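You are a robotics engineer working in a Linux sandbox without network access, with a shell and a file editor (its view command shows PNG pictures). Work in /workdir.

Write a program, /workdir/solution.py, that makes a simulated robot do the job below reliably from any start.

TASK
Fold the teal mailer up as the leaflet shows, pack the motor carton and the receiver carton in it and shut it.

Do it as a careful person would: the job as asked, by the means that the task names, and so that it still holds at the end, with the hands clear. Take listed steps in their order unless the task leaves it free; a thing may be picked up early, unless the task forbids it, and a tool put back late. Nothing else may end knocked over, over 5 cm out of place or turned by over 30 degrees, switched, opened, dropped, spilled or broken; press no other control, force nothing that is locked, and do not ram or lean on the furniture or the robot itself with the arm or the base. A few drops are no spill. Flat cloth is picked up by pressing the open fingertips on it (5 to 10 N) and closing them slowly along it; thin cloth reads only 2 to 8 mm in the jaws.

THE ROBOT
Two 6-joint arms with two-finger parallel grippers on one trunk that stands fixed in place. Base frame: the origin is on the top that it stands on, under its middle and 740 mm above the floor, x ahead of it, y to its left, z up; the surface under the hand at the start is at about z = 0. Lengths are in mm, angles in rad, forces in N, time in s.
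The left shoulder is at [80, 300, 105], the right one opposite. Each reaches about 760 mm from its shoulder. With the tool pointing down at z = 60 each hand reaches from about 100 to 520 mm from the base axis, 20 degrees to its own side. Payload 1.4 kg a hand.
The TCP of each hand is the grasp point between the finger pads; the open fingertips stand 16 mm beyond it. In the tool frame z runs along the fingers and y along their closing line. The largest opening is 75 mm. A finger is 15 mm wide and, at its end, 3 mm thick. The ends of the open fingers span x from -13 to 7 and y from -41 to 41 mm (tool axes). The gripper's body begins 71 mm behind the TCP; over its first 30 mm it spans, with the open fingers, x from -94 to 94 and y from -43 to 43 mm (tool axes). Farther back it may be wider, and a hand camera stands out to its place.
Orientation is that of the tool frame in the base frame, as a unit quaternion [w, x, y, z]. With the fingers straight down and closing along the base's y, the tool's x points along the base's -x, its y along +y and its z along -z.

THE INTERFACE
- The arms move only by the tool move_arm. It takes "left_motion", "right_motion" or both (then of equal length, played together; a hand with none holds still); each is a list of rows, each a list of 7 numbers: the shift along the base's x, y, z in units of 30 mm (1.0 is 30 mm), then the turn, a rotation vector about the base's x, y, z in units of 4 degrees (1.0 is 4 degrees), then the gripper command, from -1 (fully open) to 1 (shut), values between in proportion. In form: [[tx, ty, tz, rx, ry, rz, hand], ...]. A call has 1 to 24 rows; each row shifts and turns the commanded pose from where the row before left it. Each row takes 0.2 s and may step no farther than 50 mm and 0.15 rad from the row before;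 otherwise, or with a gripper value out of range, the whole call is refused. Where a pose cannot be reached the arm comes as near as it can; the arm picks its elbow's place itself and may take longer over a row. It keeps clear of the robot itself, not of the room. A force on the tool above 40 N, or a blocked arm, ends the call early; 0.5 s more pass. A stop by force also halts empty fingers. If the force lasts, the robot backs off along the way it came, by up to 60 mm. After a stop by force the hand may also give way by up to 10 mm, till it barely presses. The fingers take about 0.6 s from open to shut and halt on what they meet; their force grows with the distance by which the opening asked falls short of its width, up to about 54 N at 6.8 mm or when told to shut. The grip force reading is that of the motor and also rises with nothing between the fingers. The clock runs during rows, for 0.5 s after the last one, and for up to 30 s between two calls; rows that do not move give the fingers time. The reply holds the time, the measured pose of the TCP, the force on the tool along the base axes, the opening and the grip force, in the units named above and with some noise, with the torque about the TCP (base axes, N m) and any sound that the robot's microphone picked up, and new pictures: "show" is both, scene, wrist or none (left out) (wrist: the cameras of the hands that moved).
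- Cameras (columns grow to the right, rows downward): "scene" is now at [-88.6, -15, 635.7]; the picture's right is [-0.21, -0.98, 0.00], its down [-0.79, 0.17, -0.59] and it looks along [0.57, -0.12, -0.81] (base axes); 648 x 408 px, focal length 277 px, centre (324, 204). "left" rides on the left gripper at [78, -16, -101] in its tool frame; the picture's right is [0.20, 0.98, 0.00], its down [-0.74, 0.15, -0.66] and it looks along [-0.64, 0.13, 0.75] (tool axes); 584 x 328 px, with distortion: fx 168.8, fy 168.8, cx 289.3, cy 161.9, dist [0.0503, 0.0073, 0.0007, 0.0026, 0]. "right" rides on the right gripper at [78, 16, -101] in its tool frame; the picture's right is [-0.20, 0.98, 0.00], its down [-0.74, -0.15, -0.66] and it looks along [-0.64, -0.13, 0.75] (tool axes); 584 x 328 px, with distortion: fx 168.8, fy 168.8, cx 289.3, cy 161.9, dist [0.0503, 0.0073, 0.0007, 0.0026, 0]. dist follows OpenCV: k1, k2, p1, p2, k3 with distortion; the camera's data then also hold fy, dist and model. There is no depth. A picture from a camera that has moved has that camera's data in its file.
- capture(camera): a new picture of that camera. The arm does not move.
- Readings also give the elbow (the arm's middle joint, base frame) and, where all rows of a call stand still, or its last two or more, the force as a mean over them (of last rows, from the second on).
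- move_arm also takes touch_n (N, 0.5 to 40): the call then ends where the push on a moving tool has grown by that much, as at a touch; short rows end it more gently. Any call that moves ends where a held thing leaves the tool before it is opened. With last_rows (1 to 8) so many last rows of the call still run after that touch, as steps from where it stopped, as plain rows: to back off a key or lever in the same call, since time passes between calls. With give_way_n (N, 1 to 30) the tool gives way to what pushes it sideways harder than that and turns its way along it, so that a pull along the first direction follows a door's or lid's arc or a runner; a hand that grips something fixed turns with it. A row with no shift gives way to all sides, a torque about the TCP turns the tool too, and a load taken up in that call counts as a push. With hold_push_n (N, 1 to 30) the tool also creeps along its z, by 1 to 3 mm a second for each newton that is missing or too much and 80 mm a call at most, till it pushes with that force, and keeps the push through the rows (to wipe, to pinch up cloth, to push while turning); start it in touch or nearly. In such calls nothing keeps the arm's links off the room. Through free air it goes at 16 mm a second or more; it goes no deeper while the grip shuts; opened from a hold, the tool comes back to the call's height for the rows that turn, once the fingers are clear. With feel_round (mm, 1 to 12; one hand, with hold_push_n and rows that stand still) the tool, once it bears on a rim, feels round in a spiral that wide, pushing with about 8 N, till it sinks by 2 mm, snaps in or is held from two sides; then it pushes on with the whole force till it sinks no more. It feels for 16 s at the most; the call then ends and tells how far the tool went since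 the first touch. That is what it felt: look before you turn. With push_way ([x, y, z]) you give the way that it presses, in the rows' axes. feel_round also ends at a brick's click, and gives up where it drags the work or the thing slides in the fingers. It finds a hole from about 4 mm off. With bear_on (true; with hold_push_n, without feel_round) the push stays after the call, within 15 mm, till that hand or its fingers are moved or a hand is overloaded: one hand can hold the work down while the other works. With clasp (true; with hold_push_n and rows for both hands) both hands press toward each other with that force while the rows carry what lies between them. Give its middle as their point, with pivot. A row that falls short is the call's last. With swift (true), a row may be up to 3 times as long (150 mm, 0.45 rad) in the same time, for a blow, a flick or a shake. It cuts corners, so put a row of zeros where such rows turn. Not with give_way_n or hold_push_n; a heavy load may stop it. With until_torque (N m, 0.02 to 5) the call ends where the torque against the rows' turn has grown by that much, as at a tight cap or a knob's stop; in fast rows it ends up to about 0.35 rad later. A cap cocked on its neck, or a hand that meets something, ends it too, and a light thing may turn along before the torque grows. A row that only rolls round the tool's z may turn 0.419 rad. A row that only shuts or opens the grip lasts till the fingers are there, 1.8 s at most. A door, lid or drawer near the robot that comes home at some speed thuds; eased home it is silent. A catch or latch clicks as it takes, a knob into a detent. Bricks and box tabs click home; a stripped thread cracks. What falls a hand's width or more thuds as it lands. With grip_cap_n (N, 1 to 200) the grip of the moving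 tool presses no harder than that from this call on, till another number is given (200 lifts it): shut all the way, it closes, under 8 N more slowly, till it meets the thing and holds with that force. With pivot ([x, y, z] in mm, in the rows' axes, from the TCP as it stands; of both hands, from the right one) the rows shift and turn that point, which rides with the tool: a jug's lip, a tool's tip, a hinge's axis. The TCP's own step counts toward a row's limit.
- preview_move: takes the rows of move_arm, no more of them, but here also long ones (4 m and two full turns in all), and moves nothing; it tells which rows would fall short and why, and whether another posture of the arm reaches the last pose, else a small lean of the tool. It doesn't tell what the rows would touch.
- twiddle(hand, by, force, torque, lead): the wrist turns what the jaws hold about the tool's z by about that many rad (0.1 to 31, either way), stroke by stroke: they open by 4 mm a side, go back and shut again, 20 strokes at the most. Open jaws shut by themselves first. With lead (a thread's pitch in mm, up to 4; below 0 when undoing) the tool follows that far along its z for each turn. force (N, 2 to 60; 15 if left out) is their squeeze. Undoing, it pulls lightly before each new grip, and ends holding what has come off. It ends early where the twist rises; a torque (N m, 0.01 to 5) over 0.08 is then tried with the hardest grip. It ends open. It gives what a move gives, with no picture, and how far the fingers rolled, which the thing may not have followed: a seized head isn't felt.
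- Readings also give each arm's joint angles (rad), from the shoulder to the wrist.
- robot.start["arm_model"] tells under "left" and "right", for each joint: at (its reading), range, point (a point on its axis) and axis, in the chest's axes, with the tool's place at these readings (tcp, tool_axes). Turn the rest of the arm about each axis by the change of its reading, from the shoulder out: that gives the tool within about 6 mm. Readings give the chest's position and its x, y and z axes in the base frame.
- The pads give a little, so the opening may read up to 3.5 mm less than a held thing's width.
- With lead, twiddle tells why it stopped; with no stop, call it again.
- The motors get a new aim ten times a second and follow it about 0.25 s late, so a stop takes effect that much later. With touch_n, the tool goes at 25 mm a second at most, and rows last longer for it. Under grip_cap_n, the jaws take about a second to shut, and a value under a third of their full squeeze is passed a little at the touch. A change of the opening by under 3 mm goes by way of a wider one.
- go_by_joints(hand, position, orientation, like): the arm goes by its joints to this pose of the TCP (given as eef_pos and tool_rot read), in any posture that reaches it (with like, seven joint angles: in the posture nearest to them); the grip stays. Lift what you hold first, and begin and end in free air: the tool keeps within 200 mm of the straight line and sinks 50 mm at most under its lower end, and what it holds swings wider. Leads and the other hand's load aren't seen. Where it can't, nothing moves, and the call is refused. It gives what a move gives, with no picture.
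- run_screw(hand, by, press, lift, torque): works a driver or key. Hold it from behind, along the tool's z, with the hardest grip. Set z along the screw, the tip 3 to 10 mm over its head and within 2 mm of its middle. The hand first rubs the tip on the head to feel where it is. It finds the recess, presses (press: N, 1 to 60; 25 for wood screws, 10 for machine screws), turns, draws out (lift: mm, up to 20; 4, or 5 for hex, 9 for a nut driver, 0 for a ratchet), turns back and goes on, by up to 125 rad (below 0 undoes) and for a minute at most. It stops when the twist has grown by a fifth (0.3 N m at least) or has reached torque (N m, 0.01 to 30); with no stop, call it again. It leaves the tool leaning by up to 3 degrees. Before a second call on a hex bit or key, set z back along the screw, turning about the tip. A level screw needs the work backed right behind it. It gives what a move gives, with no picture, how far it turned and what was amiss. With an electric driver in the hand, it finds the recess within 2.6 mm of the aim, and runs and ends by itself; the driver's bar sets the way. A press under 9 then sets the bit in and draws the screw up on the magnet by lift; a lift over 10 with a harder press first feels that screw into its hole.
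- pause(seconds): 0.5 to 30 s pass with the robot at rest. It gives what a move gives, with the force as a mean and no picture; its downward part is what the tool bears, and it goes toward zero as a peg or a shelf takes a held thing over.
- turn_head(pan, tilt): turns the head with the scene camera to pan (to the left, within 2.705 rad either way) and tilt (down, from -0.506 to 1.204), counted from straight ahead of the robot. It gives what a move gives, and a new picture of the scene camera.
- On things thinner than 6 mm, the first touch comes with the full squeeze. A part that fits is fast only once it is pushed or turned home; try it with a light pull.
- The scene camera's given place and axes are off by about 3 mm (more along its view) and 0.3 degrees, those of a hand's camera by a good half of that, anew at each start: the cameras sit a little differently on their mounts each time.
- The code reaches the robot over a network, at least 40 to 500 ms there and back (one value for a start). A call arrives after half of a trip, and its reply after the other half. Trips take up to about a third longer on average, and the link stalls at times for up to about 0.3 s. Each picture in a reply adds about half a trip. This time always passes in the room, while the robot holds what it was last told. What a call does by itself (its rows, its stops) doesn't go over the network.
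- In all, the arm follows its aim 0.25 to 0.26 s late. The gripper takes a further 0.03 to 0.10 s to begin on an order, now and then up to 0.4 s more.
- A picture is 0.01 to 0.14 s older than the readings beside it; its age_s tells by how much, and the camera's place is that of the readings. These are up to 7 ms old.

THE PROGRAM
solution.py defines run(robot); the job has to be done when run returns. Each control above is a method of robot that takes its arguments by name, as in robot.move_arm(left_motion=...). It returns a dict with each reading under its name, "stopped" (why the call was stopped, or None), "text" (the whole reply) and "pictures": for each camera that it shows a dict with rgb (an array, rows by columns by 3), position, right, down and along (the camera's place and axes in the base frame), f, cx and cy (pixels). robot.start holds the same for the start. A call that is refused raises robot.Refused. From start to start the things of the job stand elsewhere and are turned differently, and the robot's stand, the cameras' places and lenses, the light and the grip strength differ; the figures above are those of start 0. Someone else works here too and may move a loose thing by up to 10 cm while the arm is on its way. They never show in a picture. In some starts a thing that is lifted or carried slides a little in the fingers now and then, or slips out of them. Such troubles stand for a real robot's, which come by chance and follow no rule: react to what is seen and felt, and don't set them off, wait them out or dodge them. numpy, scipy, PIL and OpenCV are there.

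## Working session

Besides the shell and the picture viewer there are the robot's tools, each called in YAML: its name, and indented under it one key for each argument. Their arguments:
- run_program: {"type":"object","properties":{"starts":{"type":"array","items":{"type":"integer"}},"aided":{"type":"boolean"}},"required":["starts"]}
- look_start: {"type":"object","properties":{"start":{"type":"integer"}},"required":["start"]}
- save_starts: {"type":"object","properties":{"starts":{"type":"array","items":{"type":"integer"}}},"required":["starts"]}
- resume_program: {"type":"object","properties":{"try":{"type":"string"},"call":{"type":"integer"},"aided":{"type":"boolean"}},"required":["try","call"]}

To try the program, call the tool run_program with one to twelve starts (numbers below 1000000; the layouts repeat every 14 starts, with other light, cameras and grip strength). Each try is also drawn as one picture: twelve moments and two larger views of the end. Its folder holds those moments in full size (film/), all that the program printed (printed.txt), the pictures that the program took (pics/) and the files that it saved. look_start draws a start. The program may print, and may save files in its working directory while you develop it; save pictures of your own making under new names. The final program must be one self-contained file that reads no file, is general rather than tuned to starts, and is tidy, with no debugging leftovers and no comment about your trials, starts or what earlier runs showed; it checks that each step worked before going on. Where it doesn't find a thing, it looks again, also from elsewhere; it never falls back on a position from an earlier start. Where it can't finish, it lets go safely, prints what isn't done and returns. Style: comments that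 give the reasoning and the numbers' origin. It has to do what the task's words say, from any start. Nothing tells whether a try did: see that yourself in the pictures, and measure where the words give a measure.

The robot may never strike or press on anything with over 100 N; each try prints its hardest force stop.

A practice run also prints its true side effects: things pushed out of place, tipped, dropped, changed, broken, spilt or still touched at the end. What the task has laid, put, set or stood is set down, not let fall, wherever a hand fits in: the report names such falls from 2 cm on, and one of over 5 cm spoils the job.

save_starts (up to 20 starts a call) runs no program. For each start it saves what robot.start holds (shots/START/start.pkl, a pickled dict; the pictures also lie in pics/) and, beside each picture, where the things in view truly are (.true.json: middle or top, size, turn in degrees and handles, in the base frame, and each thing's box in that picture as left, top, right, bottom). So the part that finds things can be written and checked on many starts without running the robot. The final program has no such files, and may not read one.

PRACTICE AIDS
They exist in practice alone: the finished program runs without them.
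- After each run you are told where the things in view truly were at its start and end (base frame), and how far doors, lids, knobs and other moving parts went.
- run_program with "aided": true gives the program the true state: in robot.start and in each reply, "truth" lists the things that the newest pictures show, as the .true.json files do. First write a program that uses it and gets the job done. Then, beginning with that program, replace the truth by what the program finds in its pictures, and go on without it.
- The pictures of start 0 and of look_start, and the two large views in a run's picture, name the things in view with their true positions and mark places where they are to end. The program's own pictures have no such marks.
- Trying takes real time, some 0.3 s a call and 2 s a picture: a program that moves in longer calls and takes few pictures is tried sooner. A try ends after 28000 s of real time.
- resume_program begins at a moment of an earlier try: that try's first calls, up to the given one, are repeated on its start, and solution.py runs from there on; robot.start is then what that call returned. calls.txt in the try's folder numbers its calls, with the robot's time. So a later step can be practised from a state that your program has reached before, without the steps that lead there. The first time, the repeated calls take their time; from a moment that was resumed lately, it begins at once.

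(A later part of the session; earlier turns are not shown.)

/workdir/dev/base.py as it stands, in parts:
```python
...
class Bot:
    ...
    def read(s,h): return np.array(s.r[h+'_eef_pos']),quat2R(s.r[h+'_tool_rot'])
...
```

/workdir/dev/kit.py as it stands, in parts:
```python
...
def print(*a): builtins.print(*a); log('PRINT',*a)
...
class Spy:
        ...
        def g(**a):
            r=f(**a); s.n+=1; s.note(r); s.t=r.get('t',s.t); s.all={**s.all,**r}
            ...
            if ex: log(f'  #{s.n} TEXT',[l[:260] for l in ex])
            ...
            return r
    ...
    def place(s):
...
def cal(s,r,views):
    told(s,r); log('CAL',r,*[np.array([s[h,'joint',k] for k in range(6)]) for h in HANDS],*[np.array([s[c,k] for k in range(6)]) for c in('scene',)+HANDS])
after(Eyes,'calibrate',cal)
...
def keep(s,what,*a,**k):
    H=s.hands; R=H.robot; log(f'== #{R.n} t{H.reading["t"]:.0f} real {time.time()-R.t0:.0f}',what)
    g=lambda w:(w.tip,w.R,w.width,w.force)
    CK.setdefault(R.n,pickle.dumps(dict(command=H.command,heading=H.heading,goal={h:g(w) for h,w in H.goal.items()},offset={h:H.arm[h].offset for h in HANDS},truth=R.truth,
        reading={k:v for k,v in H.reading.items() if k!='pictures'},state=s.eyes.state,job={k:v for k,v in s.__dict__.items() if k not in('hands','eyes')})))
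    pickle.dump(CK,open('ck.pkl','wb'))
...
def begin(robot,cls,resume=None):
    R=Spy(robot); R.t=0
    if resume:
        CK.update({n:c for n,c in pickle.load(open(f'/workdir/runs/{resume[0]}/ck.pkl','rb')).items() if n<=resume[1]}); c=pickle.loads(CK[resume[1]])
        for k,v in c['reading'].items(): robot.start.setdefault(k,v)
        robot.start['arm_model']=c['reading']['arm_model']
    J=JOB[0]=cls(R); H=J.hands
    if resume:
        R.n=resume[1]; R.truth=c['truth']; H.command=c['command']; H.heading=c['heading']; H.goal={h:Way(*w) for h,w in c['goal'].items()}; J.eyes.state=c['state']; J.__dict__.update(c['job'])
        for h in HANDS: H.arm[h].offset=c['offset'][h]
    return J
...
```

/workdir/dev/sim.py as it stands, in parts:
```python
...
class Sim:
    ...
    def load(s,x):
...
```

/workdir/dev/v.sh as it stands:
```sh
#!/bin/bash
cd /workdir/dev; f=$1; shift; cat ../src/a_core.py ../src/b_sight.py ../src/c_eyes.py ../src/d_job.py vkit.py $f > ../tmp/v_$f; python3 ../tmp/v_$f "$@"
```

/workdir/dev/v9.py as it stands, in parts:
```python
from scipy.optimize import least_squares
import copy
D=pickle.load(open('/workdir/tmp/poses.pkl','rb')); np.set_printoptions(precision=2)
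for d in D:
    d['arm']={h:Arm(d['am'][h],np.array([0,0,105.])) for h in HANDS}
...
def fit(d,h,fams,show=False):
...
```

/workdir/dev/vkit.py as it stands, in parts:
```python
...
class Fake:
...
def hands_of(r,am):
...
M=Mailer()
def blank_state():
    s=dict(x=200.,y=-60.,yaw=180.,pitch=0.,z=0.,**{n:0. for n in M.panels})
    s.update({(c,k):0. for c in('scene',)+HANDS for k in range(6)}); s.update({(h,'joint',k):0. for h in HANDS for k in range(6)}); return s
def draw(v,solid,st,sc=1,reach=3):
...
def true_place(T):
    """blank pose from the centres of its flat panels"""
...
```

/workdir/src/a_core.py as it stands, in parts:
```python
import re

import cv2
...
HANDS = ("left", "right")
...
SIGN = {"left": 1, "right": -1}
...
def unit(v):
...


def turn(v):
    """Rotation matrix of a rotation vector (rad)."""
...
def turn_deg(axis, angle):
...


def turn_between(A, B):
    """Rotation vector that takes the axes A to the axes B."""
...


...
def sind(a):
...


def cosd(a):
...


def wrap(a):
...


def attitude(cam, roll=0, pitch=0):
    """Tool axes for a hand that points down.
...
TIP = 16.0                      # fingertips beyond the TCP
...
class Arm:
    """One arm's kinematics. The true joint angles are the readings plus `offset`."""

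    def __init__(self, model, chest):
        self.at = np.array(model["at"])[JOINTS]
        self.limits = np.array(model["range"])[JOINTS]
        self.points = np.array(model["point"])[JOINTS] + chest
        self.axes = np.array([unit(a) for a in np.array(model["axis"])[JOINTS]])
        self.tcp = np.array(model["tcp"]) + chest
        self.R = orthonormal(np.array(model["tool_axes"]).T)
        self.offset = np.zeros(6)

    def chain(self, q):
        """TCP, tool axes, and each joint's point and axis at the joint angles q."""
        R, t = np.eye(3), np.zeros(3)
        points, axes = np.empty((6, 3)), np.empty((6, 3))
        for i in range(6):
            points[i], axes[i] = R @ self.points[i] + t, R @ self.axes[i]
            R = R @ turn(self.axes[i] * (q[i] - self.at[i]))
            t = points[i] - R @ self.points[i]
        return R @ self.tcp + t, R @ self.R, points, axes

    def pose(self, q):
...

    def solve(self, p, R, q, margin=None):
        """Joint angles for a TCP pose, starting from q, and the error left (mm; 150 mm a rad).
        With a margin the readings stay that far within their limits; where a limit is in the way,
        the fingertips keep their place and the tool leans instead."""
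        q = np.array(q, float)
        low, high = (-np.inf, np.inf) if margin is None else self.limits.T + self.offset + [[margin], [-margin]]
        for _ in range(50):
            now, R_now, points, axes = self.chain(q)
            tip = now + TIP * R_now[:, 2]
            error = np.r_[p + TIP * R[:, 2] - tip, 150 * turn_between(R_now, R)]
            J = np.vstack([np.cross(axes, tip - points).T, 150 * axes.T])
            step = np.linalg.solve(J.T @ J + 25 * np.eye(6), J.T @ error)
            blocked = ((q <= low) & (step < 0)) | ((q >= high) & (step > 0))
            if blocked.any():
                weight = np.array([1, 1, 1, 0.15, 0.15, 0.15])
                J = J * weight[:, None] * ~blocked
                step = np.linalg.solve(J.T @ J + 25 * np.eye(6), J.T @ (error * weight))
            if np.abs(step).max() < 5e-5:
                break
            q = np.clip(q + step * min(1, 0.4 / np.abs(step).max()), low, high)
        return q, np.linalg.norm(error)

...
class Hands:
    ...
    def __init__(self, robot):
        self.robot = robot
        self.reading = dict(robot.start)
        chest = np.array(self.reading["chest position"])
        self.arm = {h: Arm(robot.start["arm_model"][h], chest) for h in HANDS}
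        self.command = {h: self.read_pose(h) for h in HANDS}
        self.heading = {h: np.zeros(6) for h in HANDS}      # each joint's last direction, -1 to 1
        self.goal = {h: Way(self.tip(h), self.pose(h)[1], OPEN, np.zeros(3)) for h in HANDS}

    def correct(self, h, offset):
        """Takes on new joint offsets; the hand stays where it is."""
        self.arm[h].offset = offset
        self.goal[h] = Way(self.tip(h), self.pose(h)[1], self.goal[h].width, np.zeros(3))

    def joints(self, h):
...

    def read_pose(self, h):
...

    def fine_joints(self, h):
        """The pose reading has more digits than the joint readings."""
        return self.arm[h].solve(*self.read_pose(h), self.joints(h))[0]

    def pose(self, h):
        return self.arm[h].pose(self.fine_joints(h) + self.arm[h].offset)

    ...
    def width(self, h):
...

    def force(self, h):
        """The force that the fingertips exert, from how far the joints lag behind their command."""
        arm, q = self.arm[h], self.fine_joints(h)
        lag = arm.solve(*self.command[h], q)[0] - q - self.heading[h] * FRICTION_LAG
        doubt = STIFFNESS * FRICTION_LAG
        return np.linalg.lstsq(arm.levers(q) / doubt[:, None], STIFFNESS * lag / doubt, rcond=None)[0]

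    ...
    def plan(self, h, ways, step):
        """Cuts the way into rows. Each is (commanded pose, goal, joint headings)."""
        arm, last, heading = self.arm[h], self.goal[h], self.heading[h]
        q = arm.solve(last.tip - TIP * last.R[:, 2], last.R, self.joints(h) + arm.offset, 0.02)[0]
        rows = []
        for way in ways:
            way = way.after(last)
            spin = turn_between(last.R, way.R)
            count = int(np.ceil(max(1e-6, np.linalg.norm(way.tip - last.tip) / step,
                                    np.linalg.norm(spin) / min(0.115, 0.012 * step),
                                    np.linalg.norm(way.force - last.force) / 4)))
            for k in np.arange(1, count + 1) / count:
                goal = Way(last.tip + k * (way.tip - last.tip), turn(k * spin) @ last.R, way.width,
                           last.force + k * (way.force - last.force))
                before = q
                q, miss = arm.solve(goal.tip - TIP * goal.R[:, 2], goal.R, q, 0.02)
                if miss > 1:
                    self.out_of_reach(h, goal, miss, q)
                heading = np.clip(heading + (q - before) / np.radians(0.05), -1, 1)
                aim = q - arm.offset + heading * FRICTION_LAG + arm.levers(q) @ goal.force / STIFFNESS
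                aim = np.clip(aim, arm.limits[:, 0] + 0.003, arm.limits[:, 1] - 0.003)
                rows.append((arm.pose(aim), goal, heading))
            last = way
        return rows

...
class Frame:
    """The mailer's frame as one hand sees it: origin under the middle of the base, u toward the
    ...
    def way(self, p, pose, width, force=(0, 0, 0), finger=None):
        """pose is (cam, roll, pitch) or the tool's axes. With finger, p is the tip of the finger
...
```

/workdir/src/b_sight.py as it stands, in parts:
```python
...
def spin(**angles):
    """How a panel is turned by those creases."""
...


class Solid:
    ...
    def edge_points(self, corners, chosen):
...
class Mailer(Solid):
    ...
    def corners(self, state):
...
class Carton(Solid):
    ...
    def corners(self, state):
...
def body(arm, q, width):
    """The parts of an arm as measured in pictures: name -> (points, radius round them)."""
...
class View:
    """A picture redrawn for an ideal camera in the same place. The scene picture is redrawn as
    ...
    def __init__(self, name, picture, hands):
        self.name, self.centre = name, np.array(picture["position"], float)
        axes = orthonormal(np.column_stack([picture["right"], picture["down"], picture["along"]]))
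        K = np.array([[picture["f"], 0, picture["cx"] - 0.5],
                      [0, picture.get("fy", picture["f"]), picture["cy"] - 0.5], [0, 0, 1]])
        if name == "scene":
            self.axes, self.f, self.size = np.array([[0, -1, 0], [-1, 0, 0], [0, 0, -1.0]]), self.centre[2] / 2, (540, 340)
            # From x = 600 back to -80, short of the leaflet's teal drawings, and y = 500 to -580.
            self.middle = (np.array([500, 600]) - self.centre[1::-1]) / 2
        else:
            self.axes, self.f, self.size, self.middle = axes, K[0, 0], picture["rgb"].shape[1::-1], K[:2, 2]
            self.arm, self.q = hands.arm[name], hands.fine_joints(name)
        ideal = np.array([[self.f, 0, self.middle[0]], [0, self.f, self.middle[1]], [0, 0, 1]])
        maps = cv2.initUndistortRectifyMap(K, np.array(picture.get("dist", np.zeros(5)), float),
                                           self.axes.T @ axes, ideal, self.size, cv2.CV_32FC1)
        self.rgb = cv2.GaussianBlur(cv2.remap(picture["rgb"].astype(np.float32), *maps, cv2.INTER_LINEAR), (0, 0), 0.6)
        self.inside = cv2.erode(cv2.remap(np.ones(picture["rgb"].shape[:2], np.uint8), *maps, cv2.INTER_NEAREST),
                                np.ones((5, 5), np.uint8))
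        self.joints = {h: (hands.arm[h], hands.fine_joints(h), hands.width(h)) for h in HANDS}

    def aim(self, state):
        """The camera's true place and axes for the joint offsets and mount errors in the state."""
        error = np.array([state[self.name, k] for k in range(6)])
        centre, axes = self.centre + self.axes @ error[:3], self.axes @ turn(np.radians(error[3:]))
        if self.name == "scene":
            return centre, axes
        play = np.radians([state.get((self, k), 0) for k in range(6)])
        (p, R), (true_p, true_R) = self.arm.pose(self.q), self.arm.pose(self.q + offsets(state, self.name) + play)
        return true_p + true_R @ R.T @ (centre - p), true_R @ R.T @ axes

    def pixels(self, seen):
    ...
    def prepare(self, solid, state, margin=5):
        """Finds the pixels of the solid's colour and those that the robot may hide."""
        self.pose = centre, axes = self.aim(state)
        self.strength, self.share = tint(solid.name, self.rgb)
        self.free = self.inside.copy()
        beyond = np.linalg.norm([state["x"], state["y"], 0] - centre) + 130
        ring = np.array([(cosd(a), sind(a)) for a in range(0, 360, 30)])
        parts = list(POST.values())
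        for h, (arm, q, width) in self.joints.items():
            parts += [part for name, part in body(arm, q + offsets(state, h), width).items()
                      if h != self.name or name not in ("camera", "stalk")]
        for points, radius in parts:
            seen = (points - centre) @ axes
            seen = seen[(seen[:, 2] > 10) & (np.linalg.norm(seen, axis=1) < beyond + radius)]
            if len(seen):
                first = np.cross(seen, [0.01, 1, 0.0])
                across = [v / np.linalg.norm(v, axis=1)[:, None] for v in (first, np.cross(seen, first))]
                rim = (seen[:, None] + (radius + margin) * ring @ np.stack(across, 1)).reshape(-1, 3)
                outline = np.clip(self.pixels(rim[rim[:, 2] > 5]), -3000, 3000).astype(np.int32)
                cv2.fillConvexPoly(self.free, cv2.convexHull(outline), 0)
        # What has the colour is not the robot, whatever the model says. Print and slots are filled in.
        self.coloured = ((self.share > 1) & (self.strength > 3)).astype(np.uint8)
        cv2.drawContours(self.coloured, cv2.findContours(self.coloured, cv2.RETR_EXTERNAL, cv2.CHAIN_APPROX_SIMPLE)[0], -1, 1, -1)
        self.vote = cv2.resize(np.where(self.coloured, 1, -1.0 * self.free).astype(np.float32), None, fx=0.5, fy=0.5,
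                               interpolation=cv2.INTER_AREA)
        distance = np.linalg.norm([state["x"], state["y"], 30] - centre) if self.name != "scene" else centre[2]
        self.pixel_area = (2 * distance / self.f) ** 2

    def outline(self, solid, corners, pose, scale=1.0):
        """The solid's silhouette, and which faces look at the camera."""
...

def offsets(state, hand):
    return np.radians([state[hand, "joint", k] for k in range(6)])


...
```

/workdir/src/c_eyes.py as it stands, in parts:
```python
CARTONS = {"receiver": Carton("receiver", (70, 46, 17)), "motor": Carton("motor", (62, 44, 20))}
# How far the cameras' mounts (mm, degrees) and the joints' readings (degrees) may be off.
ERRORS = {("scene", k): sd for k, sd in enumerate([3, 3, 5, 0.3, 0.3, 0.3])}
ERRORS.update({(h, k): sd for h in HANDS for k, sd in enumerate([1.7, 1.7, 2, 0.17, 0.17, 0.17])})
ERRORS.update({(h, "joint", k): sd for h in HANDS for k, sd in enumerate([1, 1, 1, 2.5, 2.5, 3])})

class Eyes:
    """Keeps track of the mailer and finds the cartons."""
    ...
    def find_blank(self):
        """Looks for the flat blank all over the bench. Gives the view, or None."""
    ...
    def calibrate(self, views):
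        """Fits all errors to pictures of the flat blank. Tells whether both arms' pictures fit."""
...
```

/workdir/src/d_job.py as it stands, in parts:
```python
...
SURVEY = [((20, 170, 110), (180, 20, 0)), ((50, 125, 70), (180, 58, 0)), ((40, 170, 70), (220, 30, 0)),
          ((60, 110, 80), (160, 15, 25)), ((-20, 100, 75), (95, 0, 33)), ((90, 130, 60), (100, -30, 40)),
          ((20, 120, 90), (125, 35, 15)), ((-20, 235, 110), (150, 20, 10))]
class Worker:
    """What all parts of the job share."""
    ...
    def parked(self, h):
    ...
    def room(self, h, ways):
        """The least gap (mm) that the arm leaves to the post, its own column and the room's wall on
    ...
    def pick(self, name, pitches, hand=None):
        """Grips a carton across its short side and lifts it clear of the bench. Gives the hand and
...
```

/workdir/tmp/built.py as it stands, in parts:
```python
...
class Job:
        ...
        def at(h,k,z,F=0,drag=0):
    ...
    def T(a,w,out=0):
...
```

```bash
cd /workdir/dev; sed -n '1,/^if __name__/p' v9.py | head -n -1 > v9h.py; cat v9h.py > v10.py; cat >> v10.py <<'E'
B=['off','mount']; F=['dir','flex','sg']
oc=cols
def cols(v,fam):
    if fam[0]=='#': return oc(v,'base')[[int(c) for c in fam[1:]]]
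    return oc(v,fam)
for f in ('#012','#2','#01','#34','#234','#01234'): print(np.array([fit(d,h,B+[f]+F) for d in D for h in HANDS]).round(),f)
for d in D:
    for h in HANDS: fit(d,h,['off','base','mount']+F,1)
    v=d['views'][-1]; print('  scene',v['pose'][0]-v['centre'],np.degrees(turn_between(v['axes'],v['pose'][1])))
E
./v.sh v10.py
```

```text
[222. 165. 229. 194. 236. 159. 210. 177. 807. 667.] #012
[ 297.  353.  987.  312.  587.  182.  232.  292. 1025.  669.] #2
[229. 164. 228. 212. 244. 167. 214. 188. 846. 686.] #01
[310. 353. 942. 344. 368. 189. 234. 308. 809. 384.] #34
[299. 319. 866. 313. 351. 185. 229. 295. 789. 380.] #234
[162. 167. 222. 167. 169. 144. 177. 171. 523. 385.] #01234
060_start0 left [ 0.16 -0.03  0.45  0.53 -0.23  4.52] [ 2.15  1.27  0.02  1.51 -2.22 -0.03 -0.13  0.94  0.95  0.06 -0.08 -0.67  0.26 -0.18 -0.17 -0.96 -0.81 -0.25  0.43  0.17 -0.47  0.79  0.14]
060_start0 right [-0.24 -0.22  1.56  1.17  0.35 -1.32] [ 3.07  0.7  -0.11  0.31 -0.63  0.07  1.07  1.3   0.43  0.99  0.83 -0.57  0.42 -0.31 -0.11 -0.8  -0.34 -0.43 -0.52  0.39  0.22  1.4   0.  ]
  scene [ 3.63 -1.6   0.51] [-0.63  0.63 -0.24]
060_start4 left [-0.7   0.27 -0.9   3.68 -2.38  0.68] [ 6.1   0.86  0.04  0.65 -0.47 -1.01 -0.72 -0.25  0.21 -0.02  0.27 -0.87  0.19  0.16  0.3  -0.73  0.28 -0.18  1.1   0.33 -0.1   0.99  0.29]
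060_start4 right [-0.31  0.57 -0.42  0.28 -1.15  3.15] [ 1.05 -1.55  0.22 -0.54 -1.69  0.54 -1.44  1.67  0.58 -0.03 -0.07 -0.69  0.22 -0.06 -0.43 -0.57 -0.34 -0.03  0.65 -0.04  0.05  0.97 -0.79]
  scene [  5.83   3.91 -12.74] [0.25 0.15 0.02]
060_start7 left [-0.28 -0.3   1.11 -3.76 -0.96 -1.18] [-3.7  -0.6   0.22  0.75 -1.6  -0.26  0.84 -0.83 -0.57 -0.2  -0.07 -0.63 -0.23 -0.26  0.22 -0.48 -0.37  0.33 -0.41  0.46  0.38  0.79  0.44]
060_start7 right [-0.2   0.31  0.76  0.24  0.33  1.33] [ 1.88  0.38  0.07  0.08 -1.71  0.7  -1.42  0.26  1.16  0.37  0.15 -0.63  0.93  0.03 -0.09 -0.73 -0.01 -0.28  0.12  0.22 -0.24  0.97 -0.36]
  scene [ 4.38 -5.5  -1.76] [0.13 0.43 0.3 ]
060_start8 left [-0.96  0.38  0.41 -0.7  -3.07  2.49] [ 1.13  0.81  0.37  0.84 -1.75  0.68  0.3   1.94  0.75 -0.4  -0.64 -0.71 -0.15 -0.43  0.05 -0.65 -0.33 -0.27  0.6   0.24 -0.44  1.69  0.39]
060_start8 right [ 0.1   0.05  0.47  0.3   1.43 -4.83] [ 1.84  1.69  0.42  0.35 -1.38 -0.23  0.13 -0.16  0.43 -0.04 -0.08 -0.58  0.69  0.08 -0.14 -0.99 -0.36 -0.07  0.48  0.21 -0.12  1.1  -0.23]
  scene [12.07  1.4   0.09] [-0.98  0.8  -0.06]
006 left [ 0.33 -0.31  1.09 -2.2   1.    3.81] [-1.73 -0.06 -0.44 -0.92 -2.22 -0.57  0.44  0.14  1.02  0.03  0.1  -0.75 -0.28 -0.1  -0.28 -0.32 -0.03  0.52 -0.38  0.69  1.82  0.18 -0.13]
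006 right [-0.19  0.31 -0.83  0.1  -0.35 -0.62] [-0.15  0.05 -0.75 -0.03 -2.11 -0.04 -0.01 -1.05  0.47  0.55  0.42 -0.77 -0.53 -0.31 -0.1  -0.67 -0.18  0.45  0.51  0.83  1.24  0.27 -0.26]
  scene [-0.34  4.15 -4.28] [-0.03  0.19  0.05]
```

```bash
cd /workdir && python3 - <<'E'
s=open('src/a_core.py').read()
def rep(a,b,n=1):
    global s
    assert s.count(a)>=1,a
    s=s.replace(a,b)
rep('import re\n','import copy\nimport re\n')
rep('''    """One arm's kinematics. The true joint angles are the readings plus `offset`."""''','''    """One arm's kinematics, in terms of its joint readings."""''')
rep('''        self.offset = np.zeros(6)

''','''
    def corrected(self, errors):
        """The arm as it truly is. The errors are six joint offsets (degrees), the shift of its foot
        (mm) and the foot's tilt about x and y (degrees)."""
        arm, tilt = copy.copy(self), turn(np.radians([*errors[9:], 0]))
        moved = lambda p: (p - self.points[0]) @ tilt.T + self.points[0] + errors[6:9]
        arm.at, arm.points, arm.tcp = self.at - np.radians(errors[:6]), moved(self.points), moved(self.tcp)
        arm.axes, arm.R = self.axes @ tilt.T, tilt @ self.R
        return arm

''')
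rep('self.limits.T + self.offset + [[margin], [-margin]]','self.limits.T + [[margin], [-margin]]')
rep('''        self.arm = {h: Arm(robot.start["arm_model"][h], chest) for h in HANDS}
''','''        self.model = {h: Arm(robot.start["arm_model"][h], chest) for h in HANDS}   # as the controller has it
        self.arm = dict(self.model)                                                # as calibrated
''')
rep('''    def correct(self, h, offset):
        """Takes on new joint offsets; the hand stays where it is."""
        self.arm[h].offset = offset
''','''    def correct(self, h, errors):
        """Takes on a calibration; the hand stays where it is."""
        self.arm[h] = self.model[h].corrected(errors)
''')
rep('return self.arm[h].solve(*self.read_pose(h), self.joints(h))[0]','return self.model[h].solve(*self.read_pose(h), self.joints(h))[0]')
rep('self.arm[h].pose(self.fine_joints(h) + self.arm[h].offset)','self.arm[h].pose(self.fine_joints(h))')
rep('lag = arm.solve(*self.command[h], q)[0]','lag = self.model[h].solve(*self.command[h], q)[0]')
rep('self.joints(h) + arm.offset, 0.02)','self.joints(h), 0.02)')
rep('aim = q - arm.offset + heading','aim = q + heading')
rep('rows.append((arm.pose(aim), goal, heading))','rows.append((self.model[h].pose(aim), goal, heading))')
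open('src/a_core.py','w').write(s)
s=open('src/b_sight.py').read()
rep('''            self.arm, self.q = hands.arm[name], hands.fine_joints(name)
''','')
rep('{h: (hands.arm[h], hands.fine_joints(h), hands.width(h)) for h in HANDS}','{h: (hands.model[h], hands.fine_joints(h), hands.width(h)) for h in HANDS}')
rep('''        play = np.radians([state.get((self, k), 0) for k in range(6)])
        (p, R), (true_p, true_R) = self.arm.pose(self.q), self.arm.pose(self.q + offsets(state, self.name) + play)
''','''        model, q, _ = self.joints[self.name]
        play = np.radians([state.get((self, k), 0) for k in range(6)])
        (p, R), (true_p, true_R) = model.pose(q), model.corrected(arm_errors(state, self.name)).pose(q + play)
''')
rep("for the joint offsets and mount errors in the state","for the arm's and the mount's errors in the state")
rep('''        for h, (arm, q, width) in self.joints.items():
            parts += [part for name, part in body(arm, q + offsets(state, h), width).items()''','''        for h, (model, q, width) in self.joints.items():
            parts += [part for name, part in body(model.corrected(arm_errors(state, h)), q, width).items()''')
rep('''def offsets(state, hand):
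    return np.radians([state[hand, "joint", k] for k in range(6)])''','''def arm_errors(state, hand):
    return np.array([state[hand, "arm", k] for k in range(11)])''')
open('src/b_sight.py','w').write(s)
s=open('src/c_eyes.py').read()
rep('''ERRORS.update({(h, "joint", k): sd for h in HANDS for k, sd in enumerate([1, 1, 1, 2.5, 2.5, 3])})''','''ERRORS.update({(h, "arm", k): sd for h in HANDS for k, sd in enumerate([0.6, 0.6, 0.8, 2.5, 2.5, 3, 10, 6, 3, 0.6, 1])})''')
rep("and the joints' readings (degrees) may be off","and the arms (see Arm.corrected) may be off")
rep('offsets(state, h)','arm_errors(state, h)')
open('src/c_eyes.py','w').write(s)
s=open('dev/kit.py').read()
rep("np.array([s[h,'joint',k] for k in range(6)])","arm_errors(s.state,h)")
rep("offset={h:H.arm[h].offset for h in HANDS},","")
rep("H.arm[h].offset=c['offset'][h]","H.arm[h]=H.model[h].corrected(arm_errors(c['state'],h))")
open('dev/kit.py','w').write(s)
s=open('dev/vkit.py').read()
rep("{(h,'joint',k):0. for h in HANDS for k in range(6)}","{(h,'arm',k):0. for h in HANDS for k in range(11)}")
open('dev/vkit.py','w').write(s)
E
cp src/a_core.py tmp/a_core_new.py
cd dev; cat > v11.py <<'E'
for run in sys.argv[1:]:
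    fs=sorted(glob.glob(f'/workdir/runs/{run}/look*.pkl')); am=pickle.load(open(f'/workdir/runs/{run}/states.pkl','rb'))[0]; L=[pickle.load(open(f,'rb')) for f in fs]
    W=[l for l in L if 'left' in l['r']['pictures'] and 'right' in l['r']['pictures']]; S=[l for l in L if l['n']==W[-1]['n']+1][0]; sr={**W[-1]['r'],**S['r']}
    H=hands_of(sr,am); H.robot.capture=lambda camera:sr; E=Eyes(H); sv=E.find_blank(); T=true_place(S['truth']); t0=time.time()
    V=[View(h,l['r']['pictures'][h],hands_of(l['r'],am)) for h in HANDS for l in W]; ok=E.calibrate(V+[sv]); d=E.place()-list(T.values()); d[2]=wrap(d[2])
    print(run,ok,d,round(time.time()-t0,1),*[arm_errors(E.state,h) for h in HANDS],np.array([E['scene',k] for k in range(6)]))
    for h in HANDS:
        P=[]
        for p in((240,0,20),(240,200*SIGN[h],20),(400,300*SIGN[h],100),(300,100*SIGN[h],150),(400,0,100)):
            q=H.model[h].solve(np.array(p),attitude(180),H.joints(h))[0]; P.append(H.arm[h].pose(q)[0]-p)
        print('   ',h,*P)
E
./v.sh v11.py 060_start0 060_start4 060_start7 060_start8
```

```text
060_start0 True [-0.5  3.6  0. ] 2.0 [ 0.2  0.   0.9  0.8  0.2  4.4  5.5  5.2 -1.   0.3 -1. ] [ 0.4 -0.3  0.9  1.4  0.1 -0.7 10.   4.4 -1.9 -0.2 -0.6] [ 2.2  1.2  0.8 -0.3  0.3  0.1]
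    left [ 0.7  8.2 -2.6] [-1.6  5.3 -0.8] [-2.   0.8  2.3] [-1.6  4.5 -0.8] [-4.4  7.3 -2.2]
    right [ 2.6 -3.5 -1.7] [ 0.2  0.3 -1.2] [0.1 5.9 1.3] [ 0.4  0.1 -0.8] [-3.1 -2.7 -2.1]
060_start4 True [-7.2 -2.2 -0. ] 2.2 [-0.5 -0.1  0.8  4.  -2.2  0.8 13.2 -0.9 -1.3  0.1 -0.5] [-0.1  0.2  0.5  0.4 -1.3  3.3 -3.  -5.7 -1.6 -0.3 -0.9] [-1.5  0.4 11.2 -0.3 -0.3 -0. ]
    left [-1.4 13.3  1.2] [-7.7  3.1  2. ] [-7.2 -4.9  3.2] [-5.5  6.6  2.1] [-7.4 11.4  0.2]
    right [-7.5 -5.1 -2.5] [-7.9 -2.2 -0.9] [-7.1  0.2  1.2] [-8.7 -1.8 -1. ] [-11.9  -5.7  -3.3]
060_start7 True [-0.7  1.  -0.3] 2.1 [  0.2   0.    0.5  -3.4  -0.8  -1.  -10.2   0.7   0.5   0.4  -0.8] [-0.1  0.1  0.8  0.5  0.2  1.6  4.9  3.1 -2.  -0.1 -1.1] [ 0.9 -0.6  3.5 -0.1  0.   0. ]
    left [-5.8 -9.5 -2. ] [-0.7 -5.7 -1.3] [ 1.5 -2.6  1. ] [-3.3 -9.3 -1.1] [-7.5 -6.6 -3.1]
    right [ 2.6 -2.1 -2.8] [-0.6  0.4 -1.5] [-1.6  3.3  1.4] [-0.3  0.7 -1.2] [-5.1 -4.6 -4. ]
060_start8 True [-6.1  1.6 -0.4] 2.1 [-0.5  0.2  1.  -0.  -2.9  2.4  0.6  3.9 -0.3  0.1 -0.9] [ 0.2  0.1  0.7  0.7  1.2 -4.2 -0.6  6.6 -1.8 -0.1 -1. ] [ 2.3 -0.2  2.1 -0.2  0.4  0.2]
    left [-6.3  3.1 -1.1] [-6.8 -1.5 -0.5] [-3.9 -3.7  0.5] [-6.4 -1.2 -0.3] [-8.6  2.8 -2. ]
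    right [-2.4 -4.  -2.2] [-5.5 -2.4 -1. ] [-7.3  1.2  2. ] [-5.4 -1.8 -0.7] [-10.4  -6.1  -3.2]
```

```bash
cd /workdir && python3 - <<'E'
s=open('src/a_core.py').read()
def rep(a,b,n=1):
    global s
    assert s.count(a)>=1,a
    s=s.replace(a,b)
a=s.index('    def corrected'); b=s.index('    def chain')
s=s[:a]+'''        self.usual = self.solve(np.array([280, 220 * np.sign(self.points[0, 1]), 50]), attitude(180), self.at)[0]
        self.usual_place = self.pose(self.usual)[0]

    def corrected(self, errors):
        """The arm as it truly is. The errors are six joint offsets (degrees), how far the TCP is off
        in a usual posture (mm), and the tilt of the whole arm about x and y (degrees)."""
        arm, tilt = copy.copy(self), turn(np.radians([*errors[9:], 0]))
        arm.at = self.at - np.radians(errors[:6])
        shift = self.usual_place + errors[6:9] - tilt @ arm.pose(self.usual)[0]
        arm.points, arm.tcp = self.points @ tilt.T + shift, tilt @ self.tcp + shift
        arm.axes, arm.R = self.axes @ tilt.T, tilt @ self.R
        return arm

'''+s[b:]
rep('''np.array(model["tool_axes"]).T)

        self.usual''','''np.array(model["tool_axes"]).T)
        self.usual''')
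open('src/a_core.py','w').write(s)
s=open('src/c_eyes.py').read()
rep('[0.6, 0.6, 0.8, 2.5, 2.5, 3, 10, 6, 3, 0.6, 1]','[0.6, 0.5, 0.8, 2.5, 2.5, 3, 2, 4, 2, 0.4, 1]')
rep('[3, 3, 5, 0.3, 0.3, 0.3]','[3, 3, 7, 0.3, 0.3, 0.3]')
open('src/c_eyes.py','w').write(s)
E
cd dev; ./v.sh v11.py 060_start0 060_start4 060_start7 060_start8 | grep -v '^  '
cat > v12.py <<'E'
s=pickle.load(open('/workdir/shots/6/start.pkl','rb')); W=Worker(Fake(s)); H=W.hands; rng=np.random.default_rng(0)
def leaning(cam,toward,angle): return turn_deg([-sind(toward),cosd(toward),0],angle)@attitude(cam)
def axes(z,x):
    z=unit(z); x=unit(np.array(x,float)-z*(z@x)); return np.array([x,np.cross(z,x),z]).T
def side_on(tilt): return axes((-sind(tilt),-cosd(tilt),0),(-1,0,0))
WORK=[((-8,55,4),(90,0,33)),((-49,48,35),(90,0,17)),((60,100,25),leaning(195,104,56)),((30,80,25),leaning(80,116,48)),((-40,85,35),leaning(92,84,46)),((-10,194,6),(180,48,0)),((-10,80,15),(180,0,26)),((-10,80,15),(180,0,26)),((49,60,110),spin(back=90)@side_on(24)),((30,12,180),spin(back=90)@side_on(55)),((-20,4,95),spin(back=130)@side_on(50)),((-20,4,95),spin(back=130)@side_on(50)),((-10,27,9),(180,0,20))]
h='left'; arm=H.model[h]; v=View(h,s['pictures'][h],H); p0,R0=H.pose(h); cl=R0.T@(v.centre-p0); al=R0.T@v.axes; SD=np.array([ERRORS[h,'arm',k] for k in range(11)]+[ERRORS[h,k] for k in range(6)]); SD[6:9]=5
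st=blank_state(); v.joints[h]=(arm,v.joints[h][1],0); v.prepare(M,dict(st,x=400,y=0)); free=v.free
def ik(w): return arm.solve(w.tip-TIP*w.R[:,2],w.R,arm.usual)[0]
def jac(q,loc):
    f=lambda e,dq=0:arm.corrected(e).pose(q+dq); p,R=f(np.zeros(11)); g=lambda pr:np.r_[pr[0]+pr[1]@loc-p-R@loc,200*turn_between(R,pr[1])]/1e-3
    return np.array([g(f(e*1e-3)) for e in np.eye(11)]).T,p+R@loc,R
JW=[jac(ik(Frame((250,-30,0),h).way(p,a,0)),np.array([0,0,16.]))[0][:3] for p,a in WORK]; JW=np.array([np.c_[j,np.zeros((3,6))]*SD for j in JW])
BL=[dict(st,x=169,y=-106,yaw=-174),dict(st,x=282,y=-81,yaw=145),dict(st,x=190,y=-40,yaw=174),dict(st,x=197,y=100,yaw=143),dict(st,x=231,y=61,yaw=-177),dict(st,x=168,y=59,yaw=-151)]
def info(w,b):
    q=ik(w); J,c,R=jac(q,cl); A=R@al; C=M.corners(b); sil,facing=v.outline(M,C,(c,A)); ch=np.flatnonzero(facing[M.face]); P=M.edge_points(C,ch); seen=(P-c)@A; at=v.pixels(seen)
    run=(C[M.end[ch]]-C[M.start[ch]])@A; run=v.pixels(seen+run/np.linalg.norm(run,axis=1)[:,None])-at; n=np.c_[-run[:,1],run[:,0]]/(np.linalg.norm(run,axis=1)[:,None]+1e-9); pick=lambda im,p:map_coordinates(im,[p[:,1],p[:,0]],order=0)
    k=(seen[:,2]>25)&(pick(sil,at+3*n)==0)&(pick(sil,at-2*n)>0)&(pick(free,at+3*n)>0)&(P[:,0]>40); P=P[k]; n=n[k]; at=at[k]
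    E=np.array([((v.pixels((P-c-x[:3])@(turn(x[3:]/200)@A))-at)*n).sum(1)/1e-3 for x in np.eye(6)*1e-3]).T; I=E.T@E/1.5**2
    Jm=np.zeros((6,6)); Jm[:3,:3]=A; Jm[3:,3:]=A*200*np.pi/180; Jp=J[:,:6]*.15+0; 
    Cv=np.linalg.inv(I+1e-6*np.eye(6))+.3**2*np.eye(6)+jp(q,c)@jp(q,c).T; Jf=np.c_[J,Jm]*SD
    return Jf.T@np.linalg.solve(Cv,Jf),k.sum()
def jp(q,c):
    _,_,P,A=arm.chain(q); return np.array([np.r_[np.cross(a,c-p),200*a] for a,p in zip(A,P)]).T*np.radians(.15)
def place(b): return (np.clip(b['x'],225,250),-50*np.sign(-b['y']) if 0 else 0,0)
def crit(N): return np.sqrt(np.mean([np.einsum('wij,jk,wik->w',JW,np.linalg.inv(n+np.eye(17)),JW) for n in N]))
def infos(p,a): 
    r=[info(Frame((0,0,0),h).way(p,a,0),b) for b in BL]; return np.array([x[0] for x in r]),min(x[1] for x in r)
if __name__=='__main__':
    old=sum(infos((p[0]+235,p[1]-50,p[2]),a)[0] for p,a in SURVEY); print('old',crit(old))
    C=[]
    while len(C)<260:
        p=(int(rng.uniform(17,36))*10,int(rng.uniform(7,22))*10,int(rng.uniform(5,15))*10); a=(int(rng.uniform(7,24))*10,int(rng.uniform(-4,7))*10,int(rng.uniform(-2,6))*10); w=Frame((0,0,0),h).way(p,a,0)
        if W.room(h,[W.parked(h),w])<15: continue
        B=body(arm,ik(w),0); 
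        if min(pts[:,1].min()-r for pts,r in B.values())<15 or min(pts[:,2].min()-r for n,(pts,r) in B.items() if n!='column')<40 or min(pts[:,0].min()-r for n,(pts,r) in B.items() if n in('camera','wrist'))<70: continue
        N,k=infos(p,a)
        if k>=45: C.append((p,a,N,k))
    pickle.dump(C,open('/workdir/tmp/C.pkl','wb'))
    S=[]
    for n in range(12):
        S.append(min(C,key=lambda c:crit(sum(x[2] for x in S)+c[2])))
        for i in range(len(S)): S[i]=min(C,key=lambda c:crit(sum(x[2] for j,x in enumerate(S) if j!=i)+c[2]))
        print(n+1,crit(sum(x[2] for x in S)).round(2),[(x[0],x[1],int(x[3])) for x in S] if n in(7,9) else '')
E
time ./v.sh v12.py
```

```text
060_start0 True [ 0.6  3.2 -0.1] 2.4 [ 0.4  0.1  0.8  0.9  0.2  4.5 -0.2  3.  -0.3  0.2 -1.2] [ 0.3 -0.3  0.7  1.7  0.1 -0.7  0.6  1.5 -0.7 -0.1 -0.7] [ 2.3  0.6  1.1 -0.2  0.3  0.2]
060_start4 True [-0.3 -2.9 -0. ] 2.5 [-0.4 -0.2  0.7  4.2 -2.2  0.8 -0.7 -0.7  1.5  0.1 -0.6] [-0.   0.2  0.2  0.7 -1.2  3.4 -0.8 -1.8 -0.4 -0.3 -1. ] [-1.2 -3.7 13.6  0.  -0.2 -0. ]
060_start7 True [-0.2  2.6 -0.2] 2.7 [ 0.1  0.1  0.5 -3.5 -0.7 -1.   0.1 -2.8 -0.6  0.4 -0.7] [ 0.   0.1  0.6  0.9  0.3  1.7 -0.4  3.2 -0.7 -0.1 -1.2] [ 0.2 -0.7  3.7 -0.1  0.  -0.1]
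060_start8 True [-0.8  4.6 -0.5] 2.8 [-0.4  0.2  0.9  0.  -2.9  2.5 -0.5  0.4 -0.3  0.1 -0.9] [ 0.2  0.   0.5  1.   1.3 -4.2 -0.9  1.8 -0.4 -0.  -1.1] [ 1.1 -3.1  3.2 -0.   0.3  0.2]
old 1.9283986188576945
1 4.35 
2 3.16 
3 2.34 
4 1.97 
5 1.69 
6 1.5 
7 1.4 
8 1.31 [((240, 90, 50), (160, 0, 30), 86), ((190, 90, 50), (180, 60, -10), 68), ((240, 100, 50), (230, 20, 0), 53), ((260, 80, 50), (120, 50, 10), 99), ((230, 170, 80), (80, -30, 50), 152), ((230, 210, 110), (120, -10, -10), 119), ((270, 80, 80), (160, 60, 40), 49), ((220, 90, 80), (70, -10, 20), 114)]
9 1.25 
10 1.19 [((240, 90, 50), (160, 0, 30), 86), ((190, 90, 50), (180, 60, -10), 68), ((240, 100, 50), (230, 20, 0), 53), ((260, 80, 50), (120, 50, 10), 99), ((230, 170, 80), (80, -30, 50), 152), ((230, 210, 110), (120, -10, -10), 119), ((270, 80, 80), (160, 60, 40), 49), ((220, 90, 80), (70, -10, 20), 114), ((230, 140, 50), (90, 40, 30), 86), ((300, 210, 140), (110, -30, 50), 104)]
11 1.13 
12 1.09 
real	0m35.681s
user	0m35.768s
sys	0m0.096s
```

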